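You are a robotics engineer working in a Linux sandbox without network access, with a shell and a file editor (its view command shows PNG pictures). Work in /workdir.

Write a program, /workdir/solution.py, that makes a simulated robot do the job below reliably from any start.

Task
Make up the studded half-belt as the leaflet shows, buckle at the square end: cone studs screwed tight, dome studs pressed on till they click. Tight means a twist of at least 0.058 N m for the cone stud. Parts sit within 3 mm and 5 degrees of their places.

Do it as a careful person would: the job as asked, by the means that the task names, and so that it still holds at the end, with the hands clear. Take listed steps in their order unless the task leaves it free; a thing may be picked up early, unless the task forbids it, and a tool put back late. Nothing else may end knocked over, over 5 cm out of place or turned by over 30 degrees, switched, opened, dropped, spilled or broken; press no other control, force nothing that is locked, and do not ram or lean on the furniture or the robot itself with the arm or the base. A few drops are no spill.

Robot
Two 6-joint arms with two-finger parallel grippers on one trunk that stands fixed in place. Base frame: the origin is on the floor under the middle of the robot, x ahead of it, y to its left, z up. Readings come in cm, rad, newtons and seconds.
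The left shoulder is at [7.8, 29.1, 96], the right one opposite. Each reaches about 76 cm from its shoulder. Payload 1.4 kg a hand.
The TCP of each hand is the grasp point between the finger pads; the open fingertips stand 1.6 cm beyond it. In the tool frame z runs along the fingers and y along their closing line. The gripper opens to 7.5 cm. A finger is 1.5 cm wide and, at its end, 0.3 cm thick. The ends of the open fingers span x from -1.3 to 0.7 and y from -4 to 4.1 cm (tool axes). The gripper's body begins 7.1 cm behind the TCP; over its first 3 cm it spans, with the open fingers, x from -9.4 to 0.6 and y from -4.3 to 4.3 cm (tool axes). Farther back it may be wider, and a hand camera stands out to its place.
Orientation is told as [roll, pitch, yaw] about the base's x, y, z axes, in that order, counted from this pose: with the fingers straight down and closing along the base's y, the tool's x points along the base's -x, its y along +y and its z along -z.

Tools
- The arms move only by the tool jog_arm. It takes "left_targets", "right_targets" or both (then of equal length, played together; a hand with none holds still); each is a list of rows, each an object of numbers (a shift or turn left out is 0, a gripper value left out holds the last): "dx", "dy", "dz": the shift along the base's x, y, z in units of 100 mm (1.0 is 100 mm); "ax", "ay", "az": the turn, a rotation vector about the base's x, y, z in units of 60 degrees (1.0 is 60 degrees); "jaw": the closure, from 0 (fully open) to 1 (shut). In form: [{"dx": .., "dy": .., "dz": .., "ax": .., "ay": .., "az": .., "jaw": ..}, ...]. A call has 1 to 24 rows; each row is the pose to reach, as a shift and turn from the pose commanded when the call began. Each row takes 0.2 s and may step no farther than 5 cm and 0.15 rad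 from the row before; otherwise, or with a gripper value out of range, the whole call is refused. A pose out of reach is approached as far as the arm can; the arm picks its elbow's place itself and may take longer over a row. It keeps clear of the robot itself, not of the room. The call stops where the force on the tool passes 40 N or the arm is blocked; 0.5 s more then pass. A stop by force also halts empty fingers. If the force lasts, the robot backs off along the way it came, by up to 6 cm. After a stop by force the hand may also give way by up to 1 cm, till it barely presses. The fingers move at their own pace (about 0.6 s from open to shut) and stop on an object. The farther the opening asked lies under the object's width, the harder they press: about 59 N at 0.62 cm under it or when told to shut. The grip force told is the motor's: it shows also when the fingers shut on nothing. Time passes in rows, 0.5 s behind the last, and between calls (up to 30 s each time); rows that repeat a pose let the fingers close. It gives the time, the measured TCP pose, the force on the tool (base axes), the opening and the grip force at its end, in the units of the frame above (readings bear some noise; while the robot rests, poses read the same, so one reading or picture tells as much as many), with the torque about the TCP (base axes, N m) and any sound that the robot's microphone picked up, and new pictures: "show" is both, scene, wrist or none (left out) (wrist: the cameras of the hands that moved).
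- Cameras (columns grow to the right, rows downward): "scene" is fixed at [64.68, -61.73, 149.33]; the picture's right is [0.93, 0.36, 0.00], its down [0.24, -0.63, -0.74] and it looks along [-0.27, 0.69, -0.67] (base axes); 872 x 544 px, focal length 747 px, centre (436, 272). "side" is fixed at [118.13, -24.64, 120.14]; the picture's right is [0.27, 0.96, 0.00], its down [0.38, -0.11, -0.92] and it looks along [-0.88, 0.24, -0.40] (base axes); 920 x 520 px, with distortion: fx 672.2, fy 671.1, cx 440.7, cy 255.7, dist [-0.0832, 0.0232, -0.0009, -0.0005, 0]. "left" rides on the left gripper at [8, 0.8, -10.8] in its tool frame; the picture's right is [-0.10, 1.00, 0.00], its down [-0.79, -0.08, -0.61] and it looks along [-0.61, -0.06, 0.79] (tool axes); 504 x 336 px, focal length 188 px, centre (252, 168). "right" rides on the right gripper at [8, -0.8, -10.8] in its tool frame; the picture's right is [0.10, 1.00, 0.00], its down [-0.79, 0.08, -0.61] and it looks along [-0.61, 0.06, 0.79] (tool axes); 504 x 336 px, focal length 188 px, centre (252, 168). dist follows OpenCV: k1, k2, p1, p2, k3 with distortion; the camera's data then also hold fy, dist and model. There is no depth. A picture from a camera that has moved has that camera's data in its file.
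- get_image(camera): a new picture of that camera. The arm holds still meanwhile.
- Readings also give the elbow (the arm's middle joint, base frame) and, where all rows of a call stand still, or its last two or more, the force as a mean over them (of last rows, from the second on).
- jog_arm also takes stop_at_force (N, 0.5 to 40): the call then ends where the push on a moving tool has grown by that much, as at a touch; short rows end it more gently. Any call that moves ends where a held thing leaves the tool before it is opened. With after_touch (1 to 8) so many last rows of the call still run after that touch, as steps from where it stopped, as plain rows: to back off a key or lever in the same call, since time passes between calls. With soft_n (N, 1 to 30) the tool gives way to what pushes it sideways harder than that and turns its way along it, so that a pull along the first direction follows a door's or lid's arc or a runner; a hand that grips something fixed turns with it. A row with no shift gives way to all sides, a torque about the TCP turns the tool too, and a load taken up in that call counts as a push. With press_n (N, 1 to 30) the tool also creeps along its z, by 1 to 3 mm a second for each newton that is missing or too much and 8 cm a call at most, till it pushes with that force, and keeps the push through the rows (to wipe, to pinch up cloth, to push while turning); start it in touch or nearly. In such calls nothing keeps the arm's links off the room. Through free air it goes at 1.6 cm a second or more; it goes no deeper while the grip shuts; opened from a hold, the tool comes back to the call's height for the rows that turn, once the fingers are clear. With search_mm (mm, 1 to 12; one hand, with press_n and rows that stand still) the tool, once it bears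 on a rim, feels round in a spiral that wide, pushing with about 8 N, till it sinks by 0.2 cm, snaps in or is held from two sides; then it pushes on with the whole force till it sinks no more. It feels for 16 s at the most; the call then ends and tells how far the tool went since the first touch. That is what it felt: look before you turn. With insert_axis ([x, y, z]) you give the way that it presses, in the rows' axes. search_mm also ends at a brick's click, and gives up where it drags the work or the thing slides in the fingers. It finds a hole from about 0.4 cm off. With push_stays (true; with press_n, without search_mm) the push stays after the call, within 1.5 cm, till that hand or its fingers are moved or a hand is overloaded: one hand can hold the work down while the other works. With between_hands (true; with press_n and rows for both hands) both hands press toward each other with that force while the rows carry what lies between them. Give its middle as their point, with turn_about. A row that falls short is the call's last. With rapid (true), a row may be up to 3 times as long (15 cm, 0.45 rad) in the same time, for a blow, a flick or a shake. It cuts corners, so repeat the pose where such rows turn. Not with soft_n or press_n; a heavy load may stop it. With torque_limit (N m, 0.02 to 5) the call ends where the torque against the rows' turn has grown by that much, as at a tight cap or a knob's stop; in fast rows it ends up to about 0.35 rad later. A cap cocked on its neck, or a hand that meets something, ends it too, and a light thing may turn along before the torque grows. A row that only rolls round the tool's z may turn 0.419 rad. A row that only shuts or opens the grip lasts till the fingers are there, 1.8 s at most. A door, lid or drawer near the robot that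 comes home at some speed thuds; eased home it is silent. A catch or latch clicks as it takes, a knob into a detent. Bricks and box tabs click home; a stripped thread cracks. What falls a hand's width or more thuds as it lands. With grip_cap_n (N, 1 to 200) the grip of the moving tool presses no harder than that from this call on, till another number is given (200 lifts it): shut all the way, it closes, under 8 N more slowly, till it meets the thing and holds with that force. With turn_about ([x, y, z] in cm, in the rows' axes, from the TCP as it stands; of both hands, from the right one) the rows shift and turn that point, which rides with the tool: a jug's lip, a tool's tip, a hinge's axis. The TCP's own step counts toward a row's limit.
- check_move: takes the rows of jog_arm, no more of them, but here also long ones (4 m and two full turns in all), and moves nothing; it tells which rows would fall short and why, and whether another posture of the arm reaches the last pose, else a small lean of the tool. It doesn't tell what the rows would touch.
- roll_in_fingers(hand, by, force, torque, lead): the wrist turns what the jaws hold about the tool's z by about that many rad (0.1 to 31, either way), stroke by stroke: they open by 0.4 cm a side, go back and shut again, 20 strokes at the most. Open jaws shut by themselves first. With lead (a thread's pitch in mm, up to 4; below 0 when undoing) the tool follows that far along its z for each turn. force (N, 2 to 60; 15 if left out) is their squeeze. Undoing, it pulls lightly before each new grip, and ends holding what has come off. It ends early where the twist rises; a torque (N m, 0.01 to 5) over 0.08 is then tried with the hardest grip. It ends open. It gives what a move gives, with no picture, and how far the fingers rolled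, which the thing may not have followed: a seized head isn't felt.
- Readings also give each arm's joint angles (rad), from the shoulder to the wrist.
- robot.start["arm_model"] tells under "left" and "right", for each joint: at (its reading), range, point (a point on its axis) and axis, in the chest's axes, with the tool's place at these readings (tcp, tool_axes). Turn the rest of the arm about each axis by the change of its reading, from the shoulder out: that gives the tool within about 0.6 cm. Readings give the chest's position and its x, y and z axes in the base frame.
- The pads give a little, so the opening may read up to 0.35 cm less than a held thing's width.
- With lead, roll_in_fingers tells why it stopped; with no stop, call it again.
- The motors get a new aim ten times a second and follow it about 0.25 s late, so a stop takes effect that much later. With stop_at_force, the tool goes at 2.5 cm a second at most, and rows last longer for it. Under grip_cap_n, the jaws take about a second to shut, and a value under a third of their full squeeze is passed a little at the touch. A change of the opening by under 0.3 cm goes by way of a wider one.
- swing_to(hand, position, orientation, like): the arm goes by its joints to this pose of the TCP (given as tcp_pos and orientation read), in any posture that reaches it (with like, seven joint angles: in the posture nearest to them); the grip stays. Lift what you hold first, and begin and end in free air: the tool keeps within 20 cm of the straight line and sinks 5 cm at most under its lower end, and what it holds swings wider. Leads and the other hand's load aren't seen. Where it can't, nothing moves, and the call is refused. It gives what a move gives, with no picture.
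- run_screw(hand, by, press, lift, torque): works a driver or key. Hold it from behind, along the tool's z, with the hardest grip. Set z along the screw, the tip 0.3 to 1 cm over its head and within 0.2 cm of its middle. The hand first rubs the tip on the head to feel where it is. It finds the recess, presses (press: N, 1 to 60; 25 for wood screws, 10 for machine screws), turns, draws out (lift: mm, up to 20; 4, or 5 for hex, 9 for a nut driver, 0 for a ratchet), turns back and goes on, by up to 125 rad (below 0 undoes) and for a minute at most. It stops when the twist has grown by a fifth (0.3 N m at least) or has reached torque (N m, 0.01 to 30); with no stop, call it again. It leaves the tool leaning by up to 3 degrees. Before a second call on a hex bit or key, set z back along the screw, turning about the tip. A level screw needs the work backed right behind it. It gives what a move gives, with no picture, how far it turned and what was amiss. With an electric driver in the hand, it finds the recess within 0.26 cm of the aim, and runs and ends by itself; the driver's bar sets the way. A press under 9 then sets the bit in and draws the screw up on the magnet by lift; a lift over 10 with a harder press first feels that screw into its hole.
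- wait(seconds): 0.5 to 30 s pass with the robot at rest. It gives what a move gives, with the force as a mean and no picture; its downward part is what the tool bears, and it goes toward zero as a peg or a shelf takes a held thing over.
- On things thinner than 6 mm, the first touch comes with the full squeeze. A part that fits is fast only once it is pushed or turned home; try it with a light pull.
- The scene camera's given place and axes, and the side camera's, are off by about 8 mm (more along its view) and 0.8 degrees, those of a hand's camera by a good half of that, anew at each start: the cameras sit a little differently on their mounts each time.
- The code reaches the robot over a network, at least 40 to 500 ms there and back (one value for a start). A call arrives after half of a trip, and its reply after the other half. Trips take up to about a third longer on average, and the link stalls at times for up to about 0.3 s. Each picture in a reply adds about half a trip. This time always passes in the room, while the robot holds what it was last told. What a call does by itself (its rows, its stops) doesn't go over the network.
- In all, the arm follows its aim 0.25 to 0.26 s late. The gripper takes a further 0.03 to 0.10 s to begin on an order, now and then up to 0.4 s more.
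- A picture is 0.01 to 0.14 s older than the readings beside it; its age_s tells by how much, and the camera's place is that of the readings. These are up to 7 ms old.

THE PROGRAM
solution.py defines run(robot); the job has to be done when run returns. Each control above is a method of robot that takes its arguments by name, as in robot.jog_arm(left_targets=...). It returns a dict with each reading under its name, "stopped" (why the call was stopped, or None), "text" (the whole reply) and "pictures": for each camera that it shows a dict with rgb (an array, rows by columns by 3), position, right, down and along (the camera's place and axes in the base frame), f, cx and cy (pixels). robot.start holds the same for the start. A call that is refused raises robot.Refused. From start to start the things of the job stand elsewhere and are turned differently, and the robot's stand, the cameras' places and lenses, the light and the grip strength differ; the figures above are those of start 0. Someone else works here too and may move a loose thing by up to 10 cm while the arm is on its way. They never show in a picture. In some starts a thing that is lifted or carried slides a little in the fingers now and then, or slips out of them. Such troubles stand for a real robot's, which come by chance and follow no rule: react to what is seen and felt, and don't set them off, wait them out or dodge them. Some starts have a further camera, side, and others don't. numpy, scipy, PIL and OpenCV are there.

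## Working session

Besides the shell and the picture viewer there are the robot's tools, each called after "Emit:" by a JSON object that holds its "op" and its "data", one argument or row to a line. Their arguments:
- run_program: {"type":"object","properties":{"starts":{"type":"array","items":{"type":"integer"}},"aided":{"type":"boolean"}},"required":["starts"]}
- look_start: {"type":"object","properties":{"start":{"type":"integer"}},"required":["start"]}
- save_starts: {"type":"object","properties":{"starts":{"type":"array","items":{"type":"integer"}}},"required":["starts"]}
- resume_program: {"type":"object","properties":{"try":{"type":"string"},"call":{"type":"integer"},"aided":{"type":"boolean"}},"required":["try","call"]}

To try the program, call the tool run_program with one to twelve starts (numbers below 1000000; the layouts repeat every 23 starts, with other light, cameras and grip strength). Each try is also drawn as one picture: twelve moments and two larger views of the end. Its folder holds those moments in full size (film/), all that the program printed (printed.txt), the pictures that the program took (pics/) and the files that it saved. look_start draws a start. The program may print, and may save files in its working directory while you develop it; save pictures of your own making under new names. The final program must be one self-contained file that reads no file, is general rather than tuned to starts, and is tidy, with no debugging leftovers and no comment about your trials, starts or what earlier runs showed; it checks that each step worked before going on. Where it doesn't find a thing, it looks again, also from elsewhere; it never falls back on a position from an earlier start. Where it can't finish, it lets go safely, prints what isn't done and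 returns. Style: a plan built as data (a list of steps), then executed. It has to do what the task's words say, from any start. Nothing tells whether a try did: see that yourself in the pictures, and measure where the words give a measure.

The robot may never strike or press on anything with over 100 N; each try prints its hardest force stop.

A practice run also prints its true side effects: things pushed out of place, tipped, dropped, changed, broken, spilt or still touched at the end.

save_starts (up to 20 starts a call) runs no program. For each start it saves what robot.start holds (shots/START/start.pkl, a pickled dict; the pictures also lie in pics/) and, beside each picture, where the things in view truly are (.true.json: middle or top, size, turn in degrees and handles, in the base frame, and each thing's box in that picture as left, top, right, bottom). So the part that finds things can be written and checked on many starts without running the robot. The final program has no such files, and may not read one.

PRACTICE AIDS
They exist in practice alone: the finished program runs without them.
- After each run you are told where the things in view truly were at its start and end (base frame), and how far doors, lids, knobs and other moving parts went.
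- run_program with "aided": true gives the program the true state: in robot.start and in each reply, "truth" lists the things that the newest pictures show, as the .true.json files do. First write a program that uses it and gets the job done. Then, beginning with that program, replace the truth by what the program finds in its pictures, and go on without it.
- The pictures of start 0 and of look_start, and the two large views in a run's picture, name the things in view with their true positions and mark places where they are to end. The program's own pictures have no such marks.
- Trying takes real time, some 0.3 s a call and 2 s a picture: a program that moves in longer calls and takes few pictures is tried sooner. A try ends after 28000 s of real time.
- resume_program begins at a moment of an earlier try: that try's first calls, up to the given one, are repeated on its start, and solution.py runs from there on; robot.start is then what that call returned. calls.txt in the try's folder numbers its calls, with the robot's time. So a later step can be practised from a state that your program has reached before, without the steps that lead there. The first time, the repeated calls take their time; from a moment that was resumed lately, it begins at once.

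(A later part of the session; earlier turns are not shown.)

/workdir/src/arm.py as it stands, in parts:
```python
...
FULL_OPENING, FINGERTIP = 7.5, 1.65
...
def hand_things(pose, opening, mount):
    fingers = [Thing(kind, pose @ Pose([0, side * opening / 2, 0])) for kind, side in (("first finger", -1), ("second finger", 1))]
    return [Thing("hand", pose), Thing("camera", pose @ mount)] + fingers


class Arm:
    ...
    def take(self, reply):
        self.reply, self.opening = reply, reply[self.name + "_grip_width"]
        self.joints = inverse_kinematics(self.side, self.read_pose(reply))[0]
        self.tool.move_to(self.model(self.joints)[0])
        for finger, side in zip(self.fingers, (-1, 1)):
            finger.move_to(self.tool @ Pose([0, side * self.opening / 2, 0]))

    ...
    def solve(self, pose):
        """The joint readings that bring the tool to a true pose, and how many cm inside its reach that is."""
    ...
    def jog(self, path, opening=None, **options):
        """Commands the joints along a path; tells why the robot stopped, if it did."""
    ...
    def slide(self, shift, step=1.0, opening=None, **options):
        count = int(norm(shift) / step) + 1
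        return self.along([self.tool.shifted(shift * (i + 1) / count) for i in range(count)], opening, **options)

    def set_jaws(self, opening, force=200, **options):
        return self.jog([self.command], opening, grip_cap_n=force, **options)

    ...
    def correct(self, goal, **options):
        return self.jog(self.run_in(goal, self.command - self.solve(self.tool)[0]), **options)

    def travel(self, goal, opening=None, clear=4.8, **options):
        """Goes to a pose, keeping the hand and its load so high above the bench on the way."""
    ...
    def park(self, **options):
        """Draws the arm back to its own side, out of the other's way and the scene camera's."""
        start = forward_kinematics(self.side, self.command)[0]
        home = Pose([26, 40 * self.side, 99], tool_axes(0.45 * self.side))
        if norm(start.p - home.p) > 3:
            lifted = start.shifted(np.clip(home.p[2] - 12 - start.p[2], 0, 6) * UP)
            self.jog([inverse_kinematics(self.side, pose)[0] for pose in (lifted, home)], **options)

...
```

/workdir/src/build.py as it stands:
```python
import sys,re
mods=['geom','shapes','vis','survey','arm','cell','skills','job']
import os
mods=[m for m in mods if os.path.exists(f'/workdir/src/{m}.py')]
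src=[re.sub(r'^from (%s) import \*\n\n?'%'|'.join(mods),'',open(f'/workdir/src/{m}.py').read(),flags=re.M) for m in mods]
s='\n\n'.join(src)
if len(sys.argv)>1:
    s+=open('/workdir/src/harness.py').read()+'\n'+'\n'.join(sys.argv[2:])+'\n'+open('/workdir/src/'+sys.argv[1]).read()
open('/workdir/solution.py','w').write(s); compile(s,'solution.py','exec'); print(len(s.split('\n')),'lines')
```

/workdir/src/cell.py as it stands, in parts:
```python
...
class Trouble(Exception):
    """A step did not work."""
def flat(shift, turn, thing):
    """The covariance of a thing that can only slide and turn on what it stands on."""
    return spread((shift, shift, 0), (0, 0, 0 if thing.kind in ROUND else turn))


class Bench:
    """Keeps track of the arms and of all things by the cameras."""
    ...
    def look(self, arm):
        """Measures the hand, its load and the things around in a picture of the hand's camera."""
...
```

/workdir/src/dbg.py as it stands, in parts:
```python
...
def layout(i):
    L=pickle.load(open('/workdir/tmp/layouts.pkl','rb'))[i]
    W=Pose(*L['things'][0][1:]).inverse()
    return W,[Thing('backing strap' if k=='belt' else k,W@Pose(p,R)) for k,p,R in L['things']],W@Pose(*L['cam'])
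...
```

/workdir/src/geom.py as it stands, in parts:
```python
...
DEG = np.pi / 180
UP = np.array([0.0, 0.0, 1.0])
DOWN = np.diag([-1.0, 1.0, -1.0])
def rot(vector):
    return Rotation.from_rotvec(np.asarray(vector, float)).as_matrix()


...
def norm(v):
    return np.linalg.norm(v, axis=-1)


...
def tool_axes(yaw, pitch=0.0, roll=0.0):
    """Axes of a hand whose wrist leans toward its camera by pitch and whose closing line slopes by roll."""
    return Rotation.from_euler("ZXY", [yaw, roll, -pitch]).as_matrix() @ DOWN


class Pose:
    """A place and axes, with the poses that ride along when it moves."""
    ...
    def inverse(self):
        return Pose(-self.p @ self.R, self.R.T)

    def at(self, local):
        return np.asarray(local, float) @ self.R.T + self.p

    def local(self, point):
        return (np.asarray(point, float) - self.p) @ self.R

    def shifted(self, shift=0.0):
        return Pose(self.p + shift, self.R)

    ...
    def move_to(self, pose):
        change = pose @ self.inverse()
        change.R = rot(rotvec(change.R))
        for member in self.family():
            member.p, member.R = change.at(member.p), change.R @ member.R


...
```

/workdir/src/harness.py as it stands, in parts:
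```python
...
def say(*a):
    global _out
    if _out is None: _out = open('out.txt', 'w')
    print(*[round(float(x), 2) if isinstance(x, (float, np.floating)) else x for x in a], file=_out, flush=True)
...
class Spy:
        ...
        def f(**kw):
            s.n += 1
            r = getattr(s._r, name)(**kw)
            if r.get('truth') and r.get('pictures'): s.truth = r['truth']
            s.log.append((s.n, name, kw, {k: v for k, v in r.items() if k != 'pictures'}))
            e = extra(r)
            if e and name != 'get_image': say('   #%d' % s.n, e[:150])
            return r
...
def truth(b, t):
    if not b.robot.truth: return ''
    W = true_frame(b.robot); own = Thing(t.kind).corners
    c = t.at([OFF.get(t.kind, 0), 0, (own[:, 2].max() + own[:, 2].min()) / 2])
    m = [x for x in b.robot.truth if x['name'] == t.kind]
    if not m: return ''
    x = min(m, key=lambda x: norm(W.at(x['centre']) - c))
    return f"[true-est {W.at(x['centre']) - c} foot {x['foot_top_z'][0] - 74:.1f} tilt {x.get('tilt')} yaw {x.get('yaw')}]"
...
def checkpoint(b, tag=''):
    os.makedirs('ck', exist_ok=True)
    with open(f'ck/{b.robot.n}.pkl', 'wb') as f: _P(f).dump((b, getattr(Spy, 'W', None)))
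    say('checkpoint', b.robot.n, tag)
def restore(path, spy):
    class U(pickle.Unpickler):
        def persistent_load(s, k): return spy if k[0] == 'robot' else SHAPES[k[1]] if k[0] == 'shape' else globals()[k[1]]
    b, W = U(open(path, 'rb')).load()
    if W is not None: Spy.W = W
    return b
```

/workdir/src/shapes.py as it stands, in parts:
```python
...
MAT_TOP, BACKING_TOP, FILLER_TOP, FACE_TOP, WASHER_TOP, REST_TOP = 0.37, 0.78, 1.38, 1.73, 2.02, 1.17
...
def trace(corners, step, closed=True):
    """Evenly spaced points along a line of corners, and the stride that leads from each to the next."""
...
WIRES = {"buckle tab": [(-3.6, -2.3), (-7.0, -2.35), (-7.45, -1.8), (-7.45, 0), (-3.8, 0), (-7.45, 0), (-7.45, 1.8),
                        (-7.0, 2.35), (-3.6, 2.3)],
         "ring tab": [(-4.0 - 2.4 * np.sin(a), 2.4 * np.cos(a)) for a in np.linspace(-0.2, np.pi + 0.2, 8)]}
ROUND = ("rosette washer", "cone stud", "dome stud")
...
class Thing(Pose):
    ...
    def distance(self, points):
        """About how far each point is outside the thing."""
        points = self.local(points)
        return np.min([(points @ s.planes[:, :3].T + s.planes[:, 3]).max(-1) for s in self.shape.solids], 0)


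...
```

```bash
cd /workdir; cat src/dbg.py src/mont.py; cd src; python mont.py 2 0.8 - ../runs/007_start0/v/008r.jpg ../runs/007_start0/v/014l.jpg
```

```text
from vis import *
import pickle, json, glob, time, sys
from mont import mont
np.set_printoptions(precision=3, suppress=True, linewidth=200)
def layout(i):
    L=pickle.load(open('/workdir/tmp/layouts.pkl','rb'))[i]
    W=Pose(*L['things'][0][1:]).inverse()
    return W,[Thing('backing strap' if k=='belt' else k,W@Pose(p,R)) for k,p,R in L['things']],W@Pose(*L['cam'])
def campose(pic):
    u,_,vt=np.linalg.svd(np.c_[pic['right'],pic['down'],pic['along']]); return Pose(pic['position'],u@vt)
def draw(view,e=None,sc=2,crop=None,gamma=1):
    im=np.ascontiguousarray((255*(view.rgb[...,::-1]/255)**gamma).astype(np.uint8))
    x0,y0,x1,y1=crop or (0,0,*view.size)
    im=cv2.resize(im[y0:y1,x0:x1],None,fx=sc,fy=sc,interpolation=cv2.INTER_CUBIC)
    if e is None: e=Edges(view,view.things).search(1.5)
    if e is not False:
      for uv,w,m in zip(view.project(e.points()),e.weight,e.miss()):
        c=(255,0,0) if w<0.3 else (0,255,0) if abs(m)<0.5 else (0,0,255)
        q=((uv-[x0,y0]+.5)*sc-.5)
        cv2.circle(im,tuple(int(round(k)) for k in q),1 if sc>2 else 0,c,-1)
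    return im
def all_truth(i):
    th={}
    for f in glob.glob(f'/workdir/shots/{i}/pics/*.true.json'):
        for t in json.load(open(f))['things']: th[(t['name'],tuple(t['centre']))]=t
    return list(th.values())
import sys,cv2,numpy as np
def mont(ims,cols,out,labels=None):
    h=max(i.shape[0] for i in ims);w=max(i.shape[1] for i in ims)
    rows=(len(ims)+cols-1)//cols
    M=np.zeros((rows*h,cols*w,3),np.uint8)
    for k,i in enumerate(ims):
        y,x=k//cols*h,k%cols*w
        M[y:y+i.shape[0],x:x+i.shape[1]]=i
        if labels: cv2.putText(M,str(labels[k]),(x+3,y+13),0,0.45,(0,255,255),1)
    cv2.imwrite(out,M)
if __name__=='__main__':
    # mont.py cols scale x0,y0,x1,y1|- files
    cols=int(sys.argv[1]);sc=float(sys.argv[2]);crop=sys.argv[3]
    ims=[]
    for f in sys.argv[4:]:
        i=cv2.imread(f)
        if crop!='-':
            a=list(map(int,crop.split(',')));i=i[a[1]:a[3],a[0]:a[2]]
        ims.append(cv2.resize(i,None,fx=sc,fy=sc,interpolation=cv2.INTER_CUBIC if sc>1 else cv2.INTER_AREA))
    mont(ims,cols,'/workdir/tmp/m.png',[f.split('/')[-1][:-4] for f in sys.argv[4:]])
```

View /workdir/tmp/m.png

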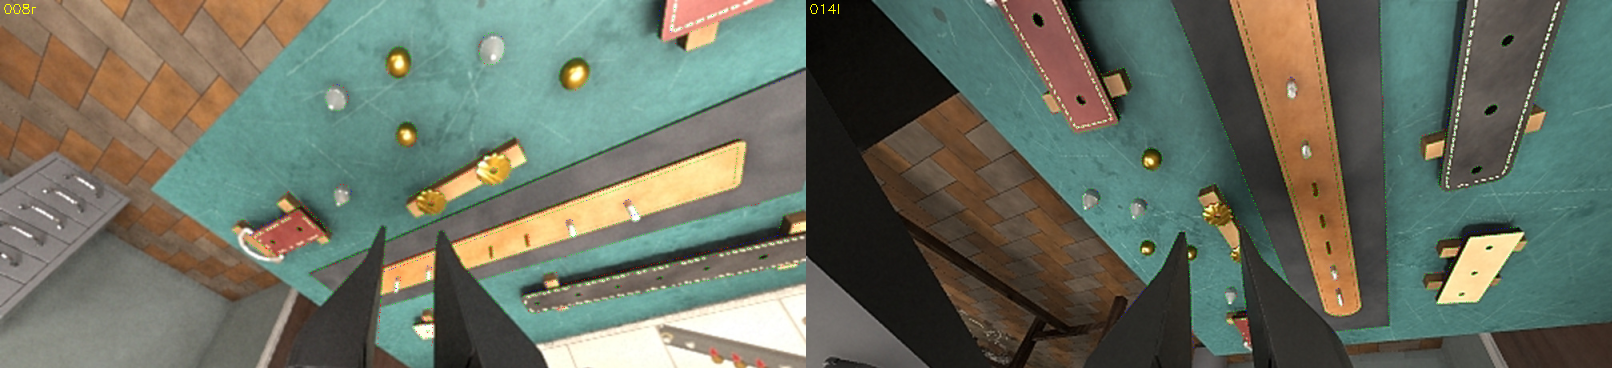

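View /workdir/start0/pics/000_scene.png

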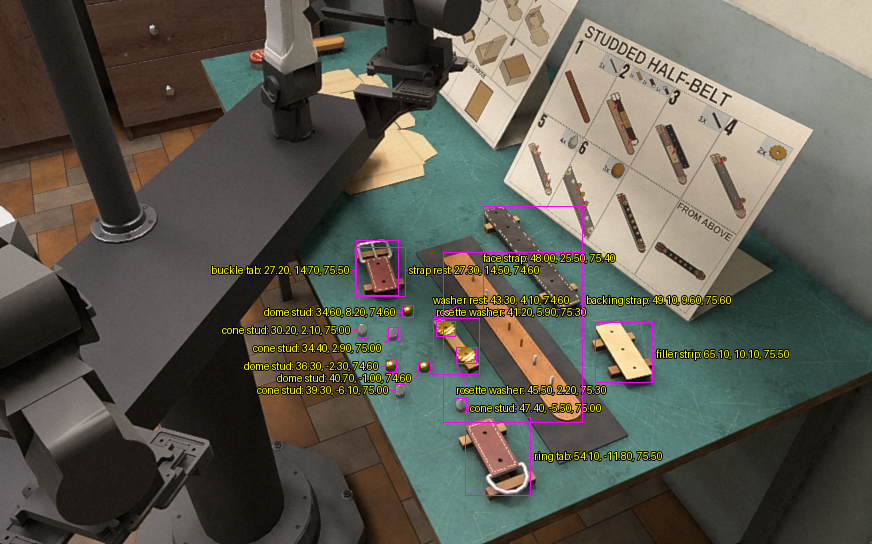

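```bash
cd /workdir/src && cat > grasp.py <<'EOF'
from cell import *

# ---------------------------------------------------------------- choosing a hand and a grip

# Of each part: its width, the height where it is pinched, how much lower the fingertips reach, and where along it
PINCH = {"buckle tab": (3.62, 0.3, 0.6, (-1.2,)), "ring tab": (3.62, 0.3, 0.6, (-0.7,)),
         "filler strip": (3.68, 0.3, 0.6, (0.0, -0.8, -4.1)), "face strap": (4.0, 0.18, 0.65, (0.0, -1.5)),
         "rosette washer": (2.55, 0.15, 0.4, (0.0,)), "cone stud": (1.37, 0.7, 0.55, (0.0,)),
         "dome stud": (1.53, 0.6, 0.5, (0.0,))}
PAD_OUTLINE = trace([(0.7, 0, -1.3), (0.66, 0, FINGERTIP), (-0.49, 0, FINGERTIP), (-2.8, 0, -1.3)], 0.02)[0]


def grip_pose(kind, pitch, roll=0.0, along=0.0, yaw=0.0):
    """The tool's pose in the frame of a part that its fingertips pinch."""
    _, height, depth, _ = PINCH[kind]
    pad = PAD_OUTLINE @ tool_axes(0, pitch).T
    tip = pad[pad[:, 2] < pad[:, 2].min() + depth]
    pinch = np.array([(tip[:, 0].min() + tip[:, 0].max()) / 2, 0, tip[:, 2].max()]) @ tool_axes(0, pitch)
    axes = tool_axes(yaw, pitch, roll)
    return Pose([along, 0, height] - axes @ pinch, axes)


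def grips(kind):
    """The ways to hold a part, each with its cost, the best first."""
    places = PINCH[kind][3]
    ways = itertools.product(range(-30, 55, 4), [0] if kind in ROUND else range(-24, 25, 6), places,
                             (0, np.pi) if kind in WIRES else (0,))
    priced = [(((pitch - 10) / 25) ** 2 + (roll / 9) ** 2 + (roll != 0) + abs(along - places[0]), pitch, roll, along, yaw)
              for pitch, roll, along, yaw in ways]
    return ((cost, grip_pose(kind, pitch * DEG, roll * DEG, along, yaw)) for cost, pitch, roll, along, yaw in sorted(priced))


def alike_poses(kind, pose):
    count = 24 if kind in ROUND else 1 if kind in WIRES else 2
    return [pose @ Pose(R=rot(2 * np.pi * i / count * UP)) for i in range(count)]


def strain(arm, pose):
    """What it costs an arm to work at a pose; endless where it cannot."""
    q, spare = arm.solve(pose)
    return np.inf if spare < 0.3 else 2 * max(0, 2.5 - spare) ** 2 + 0.2 * q[5] ** 2 + 0.2 * (q[4] - np.pi / 2) ** 2


def crowding(arm, pose, width, things):
    """What it costs that the hand comes close to the bench or to things."""
    hand, camera, *fingers = hand_things(pose, width, arm.mount) + hand_things(pose, width + 1.5, arm.mount)[2:]
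    skin, cost = np.vstack([thing.at(thing.shape.skin()) for thing in things]), 0.0
    for parts, wanted in (([hand, camera], 1.2), (fingers, 0.5)):
        corners = np.vstack([part.corners for part in parts])
        gap = min([part.distance(skin).min() for part in parts] + [thing.distance(corners).min() for thing in things])
        gap = gap if parts is fingers else min(gap, corners[:, 2].min())
        cost += np.inf if gap < 0.2 * wanted else 8 * max(0, 1 - gap / wanted) ** 2
    return cost


def best_stance(arm, kind, pose, grip, things, limit=np.inf):
    """The cost and the one among a part's alike poses at which an arm best holds it with some grip."""
    best = (limit, None)
    for cost, alike in sorted(((strain(arm, alike @ grip), alike) for alike in alike_poses(kind, pose)), key=lambda c: c[0]):
        if cost >= best[0]:
            break
        best = min(best, (cost + crowding(arm, alike @ grip, PINCH[kind][0], things), alike), key=lambda c: c[0])
    return best


def plan_carry(bench, thing, goal):
    """The arm, the grip and the part's poses at both ends for the easiest way to take it to a goal, or None."""
    others, limit, plan = [other for other in bench.things if other is not thing], np.inf, None
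    for cost, grip in grips(thing.kind):
        for arm in bench.arms:
            if cost >= limit:
                return plan
            at_start, start = best_stance(arm, thing.kind, thing, grip, others, limit - cost)
            if start:
                at_end, end = best_stance(arm, thing.kind, goal.shifted(0.8 * UP), grip, others, limit - cost - at_start)
                if end:
                    limit, plan = cost + at_start + at_end, (arm, grip, start, end.shifted(-0.8 * UP))
    return plan
EOF
sed -i "s/'cell','skills'/'cell','grasp','skills'/" build.py
cat > off.py <<'EOF'
from grasp import *
from dbg import *
class R0: pass
def bench_of(i):
    r=R0(); r.start=pickle.load(open(f'/workdir/shots/{i}/start.pkl','rb'))
    b=Bench(r); W,things,cam=layout(i)
    b.things=things; b.mat,b.strap=things[:2]; b.scene=cam
    for a in b.arms: a.base=W; a.take(r.start)
    return b
def gdesc(grip):
    y,r,p=Rotation.from_matrix(grip.R@DOWN).as_euler('ZXY')/DEG
    return -p,r,grip.at([0,0,1.2])[0]
EOF
cat > t4.py <<'EOF'
from off import *
G={'buckle tab':Pose([-9.1,0,BACKING_TOP]),'ring tab':Pose([9.1,0,BACKING_TOP],rot(np.pi*UP)),'filler strip':Pose([0,0,BACKING_TOP]),'face strap':Pose([0,0,FILLER_TOP]),'rosette washer':Pose([11.2,0,FACE_TOP]),'cone stud':Pose([11.2,0,WASHER_TOP]),'dome stud':Pose([3.4,0,FACE_TOP])}
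for i in range(23):
    b=bench_of(i); s=f'{i:2d} '; t0=time.time()
    for k,g in G.items():
        t=[x for x in b.things if x.kind==k][0]
        p=plan_carry(b,t,b.strap@g)
        if p is None: s+=f'|{k[:2]} --------------- '; continue
        arm,grip,a,e=p; d=gdesc(grip)
        s+=f'|{k[:2]} {arm.name[0]}{d[0]:3.0f}'+(f'{d[1]:4.0f}{d[2]:3.0f}' if k not in ROUND else '')+f' {arm.solve(a@grip)[1]:.1f} {arm.solve(e@grip)[1]:.1f}'
    print(s,f'{time.time()-t0:.0f}s',flush=True)
EOF
export OPENBLAS_NUM_THREADS=1; python t4.py
```

```text
 0 |bu l 10   0 -1 6.9 10.4|ri l 38   0 -1 2.3 7.6|fi l 42   0  0 2.1 10.9|fa l 10   0 -0 9.1 5.3|ro l 30 10.2 3.3|co l 30 8.5 3.3|do l 14 10.3 3.7 4s
 1 |bu l 14   0 -1 7.4 3.8|ri r 46   6 -1 10.2 1.6|fi --------------- |fa l 34   0  0 8.2 2.3|ro r 34 8.2 2.8|co r 34 6.2 2.6|do r 26 12.9 2.8 7s
 2 |bu l 10   0 -1 11.0 6.9|ri r 38   6 -1 7.8 1.9|fi l 50   0 -4 2.2 11.2|fa l 26   0  0 7.6 3.8|ro r 30 6.1 3.3|co r 30 7.8 3.3|do r 22 11.7 2.7 6s
 3 |bu l 14   0 -1 8.7 3.2|ri r  6   0 -1 7.8 4.4|fi --------------- |fa l 22  18  0 2.4 6.4|ro r 10 7.1 5.3|co r 10 7.0 5.3|do r 14 4.4 4.1 5s
 4 |bu l 10   0 -1 6.8 10.4|ri l 38   0 -1 2.6 7.5|fi l 50   0 -1 2.1 9.2|fa l 10   0 -0 3.5 5.2|ro l 30 10.6 3.2|co l 30 6.2 3.3|do l 14 11.6 3.7 3s
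 5 |bu l 14   0 -1 9.1 3.2|ri r  6   0 -1 6.8 4.4|fi --------------- |fa l 22  18  0 2.4 6.4|ro r 10 6.0 5.3|co r 10 9.5 5.3|do r 18 3.7 5.8 6s
 6 |bu l 10   0 -1 8.8 9.1|ri l 46  -6 -1 0.3 5.0|fi --------------- |fa l 18   0 -0 8.7 3.8|ro r 34 12.6 2.2|co r 34 10.5 2.2|do l 22 11.7 2.4 6s
 7 |bu l 10   0 -1 10.3 9.1|ri l 38   0 -1 3.4 2.7|fi l 50   6 -4 1.1 9.6|fa l 18   0 -0 3.8 3.8|ro l 42 9.3 3.3|co r 34 8.8 2.2|do l 22 12.3 2.4 6s
 8 |bu l 10   0 -1 6.3 10.9|ri l 30   0 -1 3.6 5.7|fi l 50   0 -4 1.8 6.9|fa l 10   0 -0 9.1 6.6|ro r 22 12.5 3.3|co r 22 9.5 3.1|do l 10 9.5 3.2 3s
 9 |bu l 10   0 -1 10.6 6.9|ri r 38   6 -1 9.9 1.8|fi l 46   0  0 2.0 11.6|fa l 26   0  0 12.7 3.8|ro r 30 12.0 3.3|co r 30 10.0 3.3|do r 22 12.5 2.7 4s
10 |bu l 10   0 -1 7.0 10.9|ri l 38   0 -1 3.7 8.9|fi l 50   0 -4 2.0 6.9|fa l 10   0 -0 9.1 6.6|ro r 22 12.3 3.3|co r 22 12.6 3.1|do l 10 9.9 3.2 4s
11 |bu l 10   0 -1 7.4 9.1|ri l 46   0 -1 1.2 5.6|fi l 46   0 -1 1.9 12.2|fa l 18   0 -0 10.3 3.8|ro l 42 10.7 3.3|co r 34 9.3 2.2|do l 22 9.1 2.4 7s
12 |bu l 14   0 -1 7.9 3.2|ri r  6   0 -1 9.4 4.4|fi r 46  -6  0 2.8 8.3|fa l 26  12  0 2.3 5.4|ro r 10 6.0 5.4|co r 10 9.4 5.3|do r 14 6.6 4.1 4s
13 |bu l 10   0 -1 10.7 7.0|ri r 38   6 -1 10.5 1.9|fi --------------- |fa l 26   0  0 6.2 3.8|ro r 30 8.2 3.3|co r 30 7.5 3.3|do r 22 11.4 2.7 6s
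14 |bu l 10   0 -1 9.3 7.0|ri r 38   6 -1 8.7 1.9|fi l 50   0 -4 1.4 11.2|fa l 26   0  0 7.5 3.8|ro r 30 7.8 3.3|co r 30 7.5 3.3|do r 22 9.5 2.7 6s
15 |bu l 10   0 -1 7.2 9.1|ri l 46   0 -1 1.7 5.7|fi l 50   0 -4 2.3 10.0|fa l 18   0 -0 10.2 3.9|ro r 34 12.8 2.2|co r 34 9.5 2.2|do l 22 11.9 2.5 5s
16 |bu l 10   0 -1 9.1 4.1|ri r  6   0 -1 6.6 8.0|fi r 22   0  0 2.2 9.1|fa r 50   0  0 2.4 7.0|ro r 10 9.3 9.4|co r 10 9.1 9.2|do r 10 10.2 8.5 2s
17 |bu l 14   0 -1 10.8 3.8|ri r 46   6 -1 9.9 1.7|fi --------------- |fa l 34   0  0 3.9 2.3|ro r 34 7.2 2.9|co r 34 10.5 2.6|do r 26 12.0 2.8 6s
18 |bu l 14   0 -1 10.2 3.8|ri r 46   6 -1 9.1 1.6|fi --------------- |fa l 34   0  0 7.2 2.3|ro r 34 11.8 2.8|co r 34 6.8 2.5|do r 26 10.4 2.7 6s
19 |bu l 10   0 -1 7.4 9.1|ri l 42   0 -1 3.0 4.2|fi l 50   6 -4 1.3 9.6|fa l 18   0 -0 10.5 3.8|ro r 34 12.9 2.2|co r 34 8.1 2.2|do l 22 12.3 2.4 6s
20 |bu l 10   0 -1 10.8 6.9|ri r 38   6 -1 11.4 1.8|fi l 50   0 -4 1.9 11.2|fa l 26   0  0 6.7 3.8|ro r 30 5.3 3.3|co r 30 8.6 3.3|do r 22 11.0 2.7 7s
21 |bu l 10   0 -1 11.0 5.5|ri --------------- |fi l 50   0 -4 2.5 11.9|fa l 26   0  0 6.0 2.4|ro r 42 4.9 3.6|co r 42 10.9 3.6|do l 34 10.6 2.7 11s
22 |bu l 10   0 -1 7.3 9.6|ri l 46   0 -1 1.5 8.4|fi l 46   0 -4 1.8 9.7|fa l 10   0 -0 4.0 3.3|ro l 34 9.5 3.3|co l 34 4.6 3.3|do l 18 8.9 3.6 5s
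```

```bash
cd /workdir/src && cat > skills.py <<'EOF'
from grasp import *

# ---------------------------------------------------------------- handling the parts

HOLES = {"buckle tab": (-2.1, 2.1), "ring tab": (-2.1, 2.1), "filler strip": (-3.4, 3.4), "face strap": (-11.2, 11.2)}


def holes(kind):
    return np.outer(HOLES.get(kind, (0,)), [1, 0, 0])


def misfit(thing, goal):
    """How far each outer hole of a part is from where a goal pose has it."""
    return thing.at(holes(thing.kind)) - goal.at(holes(thing.kind))


def pick(bench, arm, thing, grip, force=25):
    """Takes up a part; grip is the tool's pose in the part's frame."""
    width = PINCH[thing.kind][0]
    for other in bench.arms:
        if other is not arm:
            other.park()
    arm.travel((thing @ grip).shifted(2.5 * UP), width + 1.5, show="wrist")
    thing.cov = thing.cov + flat(0.3, 2, thing)
    bench.look(arm)
    for _ in range(3):
        if (thing.match or 0) < 0.45:
            raise Trouble(f"the {thing.kind} is not where it was")
        arm.correct(thing @ grip, show="wrist")
        bench.look(arm)
        off = arm.tool.at(FINGERTIP * UP) - (thing @ grip).at(FINGERTIP * UP)
        if norm(off / [0.2, 0.2, 0.1]) < 1:
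            break
    arm.set_jaws(0, force)
    if abs(arm.opening - width + 0.1) > 0.4:
        raise Trouble(f"the fingers did not close on the {thing.kind}")
    thing.move_to(thing.shifted(-arm.tool.local(thing.at([0, 0, PINCH[thing.kind][1]]))[1] * arm.tool.R[:, 1]))
    arm.held = thing
    arm.tool.riders.append(thing)
    arm.slide(1.5 * UP, 0.5)


def hover(bench, arm, seat, height):
    """Brings the held part to some height over its seat, a pose on the backing strap."""
    thing = arm.held
    for attempt in range(8):
        goal = (bench.strap @ seat).shifted(height * UP) @ thing.inverse() @ arm.tool
        if attempt:
            arm.correct(goal, show="wrist")
        else:
            arm.travel(goal.shifted(0.7 * UP), show="wrist")
        bench.look(arm)
        off = misfit(thing, (bench.strap @ seat).shifted(height * UP))
        say('    off', *off)
        if norm(off / [0.05, 0.05, 0.15]).max() < 1 + 0.15 * attempt:
            return
    raise Trouble(f"the {thing.kind} could not be lined up")


def let_go(bench, arm):
    thing, arm.held = arm.held, None
    arm.tool.riders.remove(thing)
    arm.set_jaws(arm.opening + 1.0)
    return thing
EOF
cat > x2.py <<'EOF'
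def st(arm):
    r = arm.reply; n = arm.name
    return f"#{arm.robot.n} F{np.array(r[n+'_wrist_force'])} T{np.array(r[n+'_torque'])} w{r[n+'_grip_width']} g{r[n+'_grasp_force']}"
def plate(b, kind, seat, top):
    t = min([x for x in b.things if x.kind == kind and x not in b.strap.riders], key=lambda x: norm(x.p - seat.p))
    arm, grip, a, e = plan_carry(b, t, b.strap @ seat)
    seat = b.strap.inverse() @ e @ a.inverse() @ t
    grip = t.inverse() @ a @ grip
    say('==', kind, arm.name, Rotation.from_matrix(grip.R@DOWN).as_euler('ZXY')/DEG)
    pick(b, arm, t, grip); say('picked', st(arm))
    h = top + 0.25 - seat.p[2]
    hover(b, arm, seat, h); say(st(arm)); checkpoint(b, 'hover ' + kind)
    low = min(f.corners[:, 2].min() for f in arm.fingers)
    s = arm.slide(-(min(low, t.p[2]) - seat.p[2] - 0.1) * UP, 0.3, stop_at_force=6, show='wrist'); say('down', s, st(arm))
    b.look(arm); say('    off', *misfit(t, b.strap @ seat))
    let_go(b, arm)
    t.move_to(b.strap @ seat); b.strap.riders.append(t); t.cov = np.zeros((6, 6)); b.strap.cov = b.strap.cov + flat(0.1, 0.5, b.strap)
    arm.slide(2.5 * UP, show='wrist'); b.look(arm); say('placed', t.match, truth(b, t), b.strap.p, b.strap.yaw / DEG, truth(b, b.strap))
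    checkpoint(b, 'done ' + kind)
def run(robot):
    b = restore(f'/workdir/runs/{CK[0]}/ck/{CK[1]}.pkl', Spy(robot, CK[1]))
    t = time.time()
    try:
        plate(b, 'buckle tab', Pose([-9.1, 0, BACKING_TOP]), 2.81); say(time.time() - t)
        plate(b, 'filler strip', Pose([0, 0, BACKING_TOP]), 2.27)
        plate(b, 'ring tab', Pose([9.1, 0, BACKING_TOP], rot(np.pi * UP)), 2.81)
    except Exception: say(traceback.format_exc())
EOF
python build.py x2.py "CK=('007_start0',14)"
```

```text
1155 lines
```

Emit:
{"op": "resume_program", "data": {
  "try": "007_start0",
  "call": 14,
  "aided": true
}}

```text
start 0: the program ran to its end; ended at 151 s after 42 calls; force stops 0; side effects: none; picture: runs/008_start0/film.png
truly, at the start (base frame, cm): buckle tab middle [27.2, 14.7, 75.5], turned -55.0 degrees; ring tab middle [54.1, -11.8, 75.5], turned 133.0 degrees; filler strip middle [65.1, 10.1, 75.5], turned -54.0 degrees; face strap middle [48.0, 25.5, 75.4], turned -46.0 degrees; rosette washer middle [41.2, 5.9, 75.3], turned -41.0 degrees; rosette washer middle [45.5, 2.2, 75.3], turned -41.0 degrees; cone stud middle [34.4, 2.9, 75.0], turned 23.0 degrees; cone stud middle [30.2, 2.1, 75.0], turned -144.0 degrees; cone stud middle [47.4, -5.5, 75.0], turned -79.0 degrees; cone stud middle [39.3, -6.1, 75.0], turned 105.0 degrees; dome stud middle [34.6, 8.2, 74.6], turned 74.0 degrees; dome stud middle [36.3, -2.3, 74.6], turned 8.0 degrees; dome stud middle [40.7, -1.0, 74.6], turned -172.0 degrees; strap rest middle [27.3, 14.5, 74.6], turned -55.0 degrees; washer rest middle [43.3, 4.1, 74.6], turned -41.0 degrees; backing strap middle [49.1, 9.6, 75.6], turned -45.0 degrees
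truly, at the end (base frame, cm): buckle tab middle [41.7, 17.0, 75.1], turned -45.0 degrees; ring tab middle [56.9, 1.8, 75.1], turned 135.0 degrees; filler strip middle [49.5, 9.2, 75.1], turned -45.0 degrees; face strap middle [48.0, 25.5, 75.4], turned -46.0 degrees; rosette washer middle [41.2, 5.9, 75.3], turned -41.0 degrees; rosette washer middle [45.5, 2.2, 75.3], turned -41.0 degrees; cone stud middle [34.4, 2.9, 75.0], turned 23.0 degrees; cone stud middle [30.2, 2.1, 75.0], turned -144.0 degrees; cone stud middle [47.4, -5.5, 75.0], turned -79.0 degrees; cone stud middle [39.3, -6.1, 75.0], turned 105.0 degrees; dome stud middle [34.6, 8.2, 74.6], turned 74.0 degrees; dome stud middle [36.3, -2.3, 74.6], turned 8.0 degrees; dome stud middle [40.7, -1.0, 74.6], turned -172.0 degrees; backing strap middle [49.1, 9.5, 75.6], turned -45.0 degrees; strap rest middle [65.1, 10.1, 74.6], turned -54.0 degrees; washer rest middle [43.3, 4.1, 74.6], turned -41.0 degrees
truly, parts that move: brown box lid flap turns from 90 (shut) to 0 (open) degrees: 0 at the start, 0 to 0 on the way, 0 at the end; brown box left lid wing turns from 90 (shut) to 0 (open) degrees: 0 at the start, 0 to 0 on the way, 0 at the end; brown box lid turns from 90 (shut) to 0 (open) degrees: 0 at the start, 0 to 0 on the way, 0 at the end
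```

```bash
cd /workdir; d=$(ls -d runs/* | tail -1); echo $d; cat $d/out.txt
```

```text
runs/008_start0
== buckle tab left [ -0.   0. -10.]
  look#15 l [ 0.   -0.12  0.23] 0.2  filler strip:0.2
  look#16 l [-0.01  0.02  0.02] 0.2 
  look#17 l [ 0.02 -0.01  0.02] 0.1 
picked #19 F[ 0.8 -0.5 -2.9] T[-0.01 -0.01  0.  ] w3.55 g22.1
  look#20 l [-0.04  0.03 -0.02] 0.1 held [-0.23 -0.01  0.02] [ 0.22  2.17 -0.07] m=0.74 [true-est [-0.36 -0.07 -0.07] foot 3.9 tilt 0 yaw -45.0]
    off [ 0.21 -0.01  0.92] [ 0.21 -0.03  0.78]
  look#21 l [-0.02  0.02 -0.03] 0.1 held [ 0.25  0.   -0.06] [-0.09 -2.32 -0.24] m=0.79 [true-est [-0.06  0.02  0.07] foot 2.7 tilt 2 yaw -45.0]
    off [-0.21  0.04 -0.14] [-0.21  0.05  0.03]
  look#22 l [-0.01 -0.02  0.03] 0.1 held [ 0.01 -0.   -0.01] [-0.02 -0.02  0.01] m=0.78 [true-est [-0.12 -0.03  0.01] foot 3.2 tilt 0 yaw -45.0]
    off [-0.02 -0.05  0.13] [-0.02 -0.04  0.12]
#22 F[-0.2  0.3  0.8] T[-0.03  0.08 -0.02] w3.55 g22.1
checkpoint 22 hover buckle tab
   #23 stopped in row 7 (left hand): the force on the tool changed by as much as was asked; the commanded pose now lies on the row's line, as far along as th
down stopped in row 7 (left hand): the force on the tool changed by as much as was asked; the commanded pose now lies on the row's line, as far along as the tool got #23 F[-0.2  0.   2.9] T[-0.05  0.02 -0.02] w3.55 g22.6
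  look#23 l [ 0.02 -0.05 -0.  ] 0.1 held [-0.01 -0.    0.  ] [-0.03 -0.03  0.02] m=0.74 [true-est [-0.13 -0.01 -0.02] foot 1.2 tilt 0 yaw -45.0]
    off [-0.01 -0.06  0.44] [-0.01 -0.05  0.43]
  look#25 l [-0.03 -0.01 -0.05] 0.0 
placed 0.65 [true-est [-0.07  0.02  0.02] foot 0.8 tilt 0 yaw -45.0] [-0. -0. -0.] 0.13 [true-est [ 0.07 -0.07  0.01] foot 0.4 tilt 0 yaw -45.0]
checkpoint 25 done buckle tab
23.38
== filler strip left [180.   0. -46.]
  look#26 l [-0.16  0.23  0.01] 0.6  cone stud:0.3
  look#27 l [-0.06  0.   -0.04] 0.2  cone stud:0.2
  look#28 l [ 0.04  0.01 -0.01] 0.1  cone stud:0.1
  look#29 l [0.02 0.01 0.01] 0.1  cone stud:0.1
picked #31 F[ 0.3  0.  -2. ] T[-0.07 -0.07 -0.04] w3.55 g21.3
  look#32 l [0.07 0.04 0.05] 0.3 held [-0.01 -0.01 -0.04] [-0.29 -0.1  -0.24] m=0.96 [true-est [-0.04 -0.   -0.01] foot 3.7 tilt 0 yaw -45.0]
    off [0.04 0.12 1.21] [0.04 0.06 1.17]
  look#33 l [0.01 0.   0.  ] 0.1 held [-0.   -0.01 -0.  ] [ 0.08 -0.01  0.07] m=0.96 [true-est [-0.01  0.02  0.  ] foot 2.5 tilt 0 yaw -45.0] cone stud:0.4
    off [ 0.   -0.07 -0.02] [ 0.   -0.08 -0.02]
  look#34 l [-0.03  0.02 -0.  ] 0.0 held [ 0. -0. -0.] [ 0.02 -0.01  0.05] m=0.96 [true-est [-0.01 -0.03  0.  ] foot 2.6 tilt 0 yaw -45.0]
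    off [0.08 0.03 0.09] [0.08 0.06 0.07]
  look#35 l [ 0.03 -0.11  0.06] 0.1 held [ 0. -0. -0.] [0.03 0.02 0.03] m=0.97 [true-est [-0.03 -0.03  0.02] foot 2.4 tilt 0 yaw -45.0] cone stud:0.4
    off [-0.11 -0.02 -0.14] [-0.11 -0.03 -0.14]
  look#36 l [-0.02  0.04  0.  ] 0.1 held [-0.01  0.    0.01] [-0.02 -0.01  0.01] m=0.96 [true-est [-0.06  0.   -0.01] foot 2.7 tilt 0 yaw -46.0]
    off [0.13 0.   0.19] [0.13 0.04 0.18]
  look#37 l [-0.01  0.   -0.02] 0.1 held [ 0.01 -0.   -0.01] [ 0.04  0.03 -0.04] m=0.97 [true-est [-0.03 -0.02 -0.02] foot 2.4 tilt 0 yaw -45.0] cone stud:0.4
    off [-0.13 -0.01 -0.11] [-0.13 -0.05 -0.09]
  look#38 l [-0.    0.01 -0.03] 0.0 held [-0.01  0.    0.01] [-0.02 -0.02  0.01] m=0.95 [true-est [ 0.01 -0.02  0.05] foot 2.6 tilt 0 yaw -45.0]
    off [0.05 0.04 0.04] [0.05 0.05 0.03]
#38 F[0.4 0.5 1.6] T[ 0.01  0.05 -0.01] w3.55 g21.8
checkpoint 38 hover filler strip
   #39 stopped in row 5 (left hand): the force on the tool changed by as much as was asked; the commanded pose now lies on the row's line, as far along as th
down stopped in row 5 (left hand): the force on the tool changed by as much as was asked; the commanded pose now lies on the row's line, as far along as the tool got #39 F[0.3 0.4 0.4] T[ 0.05  0.06 -0.01] w3.55 g21.8
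  look#39 l [ 0.02 -0.01 -0.02] 0.1 held [-0.02  0.    0.02] [ 0.   -0.09 -0.04] m=0.87 [true-est [-0.03  0.01  0.06] foot 1.4 tilt 0 yaw -45.0] cone stud:0.3
    off [0.09 0.   0.58] [0.09 0.01 0.55]
  look#41 l [ 0.04 -0.03  0.02] 0.1  cone stud:0.4
placed 0.99 [true-est [0.06 0.   0.02] foot 0.8 tilt 0 yaw -45.0] [ 0.01 -0.01 -0.  ] -0.05 [true-est [ 0.06 -0.07  0.01] foot 0.4 tilt 0 yaw -45.0]
checkpoint 41 done filler strip
== ring tab left [180.   0. -42.]
  look#42 l [-0.01 -0.06 -0.18] 0.3 
  look#43 l [ 0.01 -0.02 -0.  ] 0.2 
  look#44 l [-0.02  0.02  0.02] 0.1 
  look#45 l [-0.01  0.01  0.01] 0.0 
picked #47 F[ 5.7 -4.6 -1.2] T[-0.02 -0.04  0.03] w3.55 g23.0
  look#48 l [0.03 0.01 0.03] 0.2 held [-0.   -0.01 -0.1 ] [-0.4  -0.04 -0.4 ] m=0.84 [true-est [ 0.17 -0.06  0.02] foot 4.1 tilt 0 yaw 135.0]
    off [-0.09  0.02  1.12] [-0.08 -0.01  1.14]
  look#49 l [-0.02 -0.    0.01] 0.1 held [ 0.01  0.   -0.01] [-0.11  0.05 -0.03] m=0.80 [true-est [0.17 0.   0.03] foot 2.8 tilt 0 yaw 135.0]
    off [-0.16  0.02 -0.19] [-0.16  0.02 -0.17]
  look#50 l [ 0.02 -0.03  0.  ] 0.1 held [ 0. -0. -0.] [ 0.05 -0.02  0.02] m=0.82 [true-est [ 0.16 -0.04 -0.03] foot 3.2 tilt 0 yaw 135.0]
    off [ 0.14 -0.07  0.18] [ 0.14 -0.06  0.16]
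  look#51 l [-0.01  0.02  0.  ] 0.1 held [-0.01  0.    0.01] [-0.01 -0.05 -0.06] m=0.81 [true-est [ 0.2  -0.04 -0.03] foot 3.0 tilt 0 yaw 135.0]
    off [ 0.1   0.07 -0.03] [ 0.1   0.07 -0.03]
  look#52 l [-0.01 -0.    0.01] 0.1 held [-0. -0.  0.] [0.03 0.   0.01] m=0.80 [true-est [ 0.11 -0.02 -0.05] foot 3.0 tilt 0 yaw 135.0]
    off [-0.09 -0.09 -0.01] [-0.09 -0.08 -0.  ]
  look#53 l [ 0.02 -0.07 -0.01] 0.1 held [ 0. -0. -0.] [ 0.01 -0.01  0.03] m=0.79 [true-est [ 0.21 -0.02 -0.06] foot 3.0 tilt 0 yaw 135.0]
    off [ 0.02 -0.02 -0.  ] [ 0.02 -0.03 -0.02]
#53 F[-3.5  2.1  0.9] T[0.03 0.04 0.03] w3.55 g22.4
checkpoint 53 hover ring tab
   #54 stopped in row 5 (left hand): the force on the tool changed by as much as was asked; the commanded pose now lies on the row's line, as far along as th
down stopped in row 5 (left hand): the force on the tool changed by as much as was asked; the commanded pose now lies on the row's line, as far along as the tool got #54 F[-4.8  2.   1.4] T[-0.03 -0.06  0.02] w3.55 g22.6
  look#54 l [ 0.03 -0.05  0.01] 0.1 held [-0.05  0.    0.02] [-0.09 -0.5  -0.  ] m=0.76 [true-est [ 0.15 -0.03 -0.05] foot 1.6 tilt 0 yaw 135.0]
    off [ 0.08 -0.01  0.88] [ 0.08 -0.02  0.84]
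  look#56 l [ 0.02 -0.03 -0.07] 0.1 
placed 0.81 [true-est [0.07 0.06 0.02] foot 0.8 tilt 0 yaw 135.0] [ 0.11 -0.03 -0.  ] -0.17 [true-est [-0.04 -0.05  0.01] foot 0.4 tilt 0 yaw -45.0]
checkpoint 56 done ring tab
```

```bash
cd /workdir; head -20 runs/008_start0/calls.txt | tail -8; tail -2 runs/008_start0/calls.txt; cd src; cat > x3.py <<'EOF'
def run(robot):
    b = restore(f'/workdir/runs/{CK[0]}/ck/{CK[1]}.pkl', Spy(robot, CK[1]))
    arm = b.arms[0]
    arm.slide(1.5 * UP)
    q = arm.command.copy(); goal = arm.tool.shifted()
    raw = arm.solve(goal.shifted(0.6 * UP))[0] - arm.solve(goal)[0]
    back = np.where(np.abs(raw) < 0.002, -1, np.sign(raw)) * np.maximum(np.abs(raw), [0.012] + [0.02] * 5)
    say(raw * 1000, back * 1000)
    for name, prof in (('old', (1, 1, .5, .15, 0, 0)), ('lin10', [1, 1] + list(np.linspace(1, 0, 11))),
                       ('lin20', [1, 1] + list(np.linspace(1, 0, 21))), ('quad', [1, 1] + list(np.linspace(1, 0, 15) ** 2)),
                       ('wig', [(-1) ** (i // 2) * (1 - i / 22) * .7 for i in range(23)])):
        out = []; t = time.time()
        for k in range(6):
            arm.jog([q + s * back for s in prof])
            out.append(np.r_[(arm.tool.p - goal.p) * 10, (arm.joints - q) * 1000])
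            say('  ', out[-1])
        say(name, np.std(out, 0), time.time() - t)
EOF
python build.py x3.py "CK=('008_start0',38)"
```

```text
13 49.8 s jog_arm
14 51.8 s jog_arm
15 55.9 s jog_arm
16 58.2 s jog_arm
17 60.4 s jog_arm
18 62.6 s jog_arm
19 64.1 s jog_arm
20 67.5 s jog_arm
55 149.2 s jog_arm
56 150.5 s jog_arm
1145 lines
```

Emit:
{"op": "resume_program", "data": {
  "try": "008_start0",
  "call": 38
}}

```text
start 0: the program ran to its end; ended at 231 s after 31 calls; force stops 0; side effects: belt filler is still touched; picture: runs/009_start0/film.png
truly, at the start (base frame, cm): buckle tab middle [27.2, 14.7, 75.5], turned -55.0 degrees; ring tab middle [54.1, -11.8, 75.5], turned 133.0 degrees; filler strip middle [65.1, 10.1, 75.5], turned -54.0 degrees; face strap middle [48.0, 25.5, 75.4], turned -46.0 degrees; rosette washer middle [41.2, 5.9, 75.3], turned -41.0 degrees; rosette washer middle [45.5, 2.2, 75.3], turned -41.0 degrees; cone stud middle [34.4, 2.9, 75.0], turned 23.0 degrees; cone stud middle [30.2, 2.1, 75.0], turned -144.0 degrees; cone stud middle [47.4, -5.5, 75.0], turned -79.0 degrees; cone stud middle [39.3, -6.1, 75.0], turned 105.0 degrees; dome stud middle [34.6, 8.2, 74.6], turned 74.0 degrees; dome stud middle [36.3, -2.3, 74.6], turned 8.0 degrees; dome stud middle [40.7, -1.0, 74.6], turned -172.0 degrees; strap rest middle [27.3, 14.5, 74.6], turned -55.0 degrees; washer rest middle [43.3, 4.1, 74.6], turned -41.0 degrees; backing strap middle [49.1, 9.6, 75.6], turned -45.0 degrees
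truly, at the end (base frame, cm): buckle tab middle [41.7, 17.0, 75.1], turned -45.0 degrees; ring tab middle [54.1, -11.8, 75.5], turned 133.0 degrees; filler strip middle [49.5, 9.0, 77.8], turned -45.0 degrees; face strap middle [48.0, 25.5, 75.4], turned -46.0 degrees; rosette washer middle [41.2, 5.9, 75.3], turned -41.0 degrees; rosette washer middle [45.5, 2.2, 75.3], turned -41.0 degrees; cone stud middle [34.4, 2.9, 75.0], turned 23.0 degrees; cone stud middle [30.2, 2.1, 75.0], turned -144.0 degrees; cone stud middle [47.4, -5.5, 75.0], turned -79.0 degrees; cone stud middle [39.3, -6.1, 75.0], turned 105.0 degrees; dome stud middle [34.6, 8.2, 74.6], turned 74.0 degrees; dome stud middle [36.3, -2.3, 74.6], turned 8.0 degrees; dome stud middle [40.7, -1.0, 74.6], turned -172.0 degrees; backing strap middle [49.1, 9.5, 75.6], turned -45.0 degrees; washer rest middle [43.3, 4.1, 74.6], turned -41.0 degrees; strap rest middle [65.1, 10.1, 74.6], turned -54.0 degrees
```

```bash
cd /workdir; d=$(ls -d runs/* | tail -1); echo $d; cat $d/out.txt
```

```text
runs/009_start0
[ -0.04 -16.62  -2.89  19.36  -0.01  -0.05] [-12. -20. -20.  20. -20. -20.]
   [ -0.56   0.16   3.62  -2.03 -13.33   2.27  12.5   -2.64  -3.8 ]
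   [ -0.75  -0.33   2.32  -0.85 -10.49   2.87  10.79  -1.33  -3.36]
   [ 0.65 -0.48  3.21 -0.1  -9.61 -2.44 13.6  -3.3  -2.45]
   [  0.29  -0.55   3.7   -0.31 -11.92  -0.92  14.44  -3.44  -2.61]
   [  0.81  -0.33   3.68   0.64 -10.02  -7.41  22.55  -0.78  -2.76]
   [ 0.45 -0.68  2.31  0.81 -7.76 -2.23 13.06 -1.21 -2.13]
old [0.59 0.27 0.61 0.95 1.76 3.41 3.77 1.05 0.56] 8.57
   [ 0.49  0.37  2.81 -1.63 -8.25 -2.55 11.8  -1.99  0.22]
   [ 0.01  0.45  2.8  -2.4  -8.83 -3.13 15.65 -3.27 -2.47]
   [  0.33  -0.07   3.25  -1.27 -11.03   4.13   2.93  -3.14  -0.47]
   [ 0.14  1.02  1.93 -4.07 -6.01 -0.45  6.51 -5.44 -2.81]
   [ 0.14  0.17  2.12 -1.51 -7.41 -0.14  8.52 -1.91  0.31]
   [  0.93  -1.34   2.93   4.03 -10.01   0.41   8.95   3.87  -0.26]
lin10 [0.3  0.73 0.46 2.49 1.64 2.35 3.99 2.86 1.25] 13.78
   [ 0.35  0.52  2.43 -2.15 -7.71 -0.04  7.2  -3.26 -3.4 ]
   [ 1.55 -0.99  3.13  1.81 -8.48 -0.82  6.08 -2.16  0.13]
   [  0.57  -0.55   3.31   0.54 -10.46  -1.16  12.3   -0.91   0.43]
   [ 1.19  0.37  2.63 -0.59 -6.59 -2.97  7.97 -0.57  0.91]
   [ 0.98  0.3   2.82 -1.59 -7.23 -3.11  9.79 -3.82 -0.85]
   [ 0.07 -0.48  2.53 -0.96 -9.38  2.67  6.25 -4.06 -1.14]
lin20 [0.5  0.56 0.32 1.33 1.31 1.95 2.18 1.36 1.42] 20.78
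   [ 0.14 -0.12  3.   -1.64 -9.83 -0.67 11.86 -3.58  1.54]
   [ 0.04 -0.82  1.99  1.08 -7.65 -2.87 16.35  0.13 -1.15]
   [-0.34 -0.19  2.12 -1.26 -8.72  1.45  9.63 -2.48 -2.03]
   [ 1.04  0.08  2.73  0.09 -7.63 -1.45  7.1   0.54  2.23]
   [-0.25 -0.68  1.59 -0.28 -6.99 -0.89 12.75 -1.28  3.15]
   [ 0.69  1.29  2.92 -2.35 -7.58 -4.32 12.23  0.43 -0.1 ]
quad [0.5  0.69 0.52 1.15 0.94 1.81 2.84 1.56 1.85] 18.49
   [ 0.88  0.15  1.08 -0.11 -2.95 -5.57 11.04  0.47 -1.19]
   [ 0.91 -1.12  0.75  2.22 -2.55 -6.76 14.91  0.56  0.47]
   [ 1.64 -0.37  2.59  1.67 -6.56 -4.16  8.71  1.17 -0.22]
   [ 1.15  0.13  2.47  0.73 -6.45 -6.54 14.41  3.33  3.34]
   [ 0.94  0.78  1.88 -0.53 -4.78 -6.53 13.13  2.77 -0.56]
   [ 1.44 -0.29  2.07  1.98 -5.13 -6.68 12.95  4.15  4.33]
wig [0.29 0.58 0.68 1.04 1.55 0.93 2.1  1.42 2.07] 21.03
```

```bash
cd /workdir/src; cat > x3.py <<'EOF'
def st(arm):
    r = arm.reply; n = arm.name
    return f"#{arm.robot.n} F{np.array(r[n+'_wrist_force'])} T{np.array(r[n+'_torque'])} w{r[n+'_grip_width']} g{r[n+'_grasp_force']}"
def run(robot):
    b = restore(f'/workdir/runs/{CK[0]}/ck/{CK[1]}.pkl', Spy(robot, CK[1]))
    arm = b.arms[0]; t = arm.held
    seat = Pose([0, 0, BACKING_TOP], rot(round(t.yaw / np.pi) * np.pi * UP))
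    arm.slide(2.5 * UP); p0 = arm.tool.p.copy()
    for name, d, n in (('still', 0 * UP, 4), ('down', -0.1 * UP, 12), ('y', np.array([0, .03, 0]), 12), ('-y', np.array([0, -.03, 0]), 12)):
        out = []
        for k in range(n):
            arm.slide(d); out.append((arm.tool.p - p0) * 10)
        say(name, '\n', np.array(out).T)
    for o in ([0.12, 0, 0], [0, 0.15, 0], [0, -0.22, 0]):
        hover(b, arm, seat.shifted(o), 2.27 + .25 - BACKING_TOP)
        for k in range(2):
            s = arm.slide(-0.45 * UP, 0.3, stop_at_force=6); say('down', bool(s), st(arm), *misfit(t, b.strap @ seat))
            if s: break
        b.strap.cov = b.strap.cov + flat(0.1, 0.5, b.strap)
        b.look(arm); say('    off', *misfit(t, b.strap @ seat), b.strap.p)
        arm.slide(1.5 * UP, 0.5)
EOF
python build.py x3.py "CK=('008_start0',38)"
```

```text
1149 lines
```

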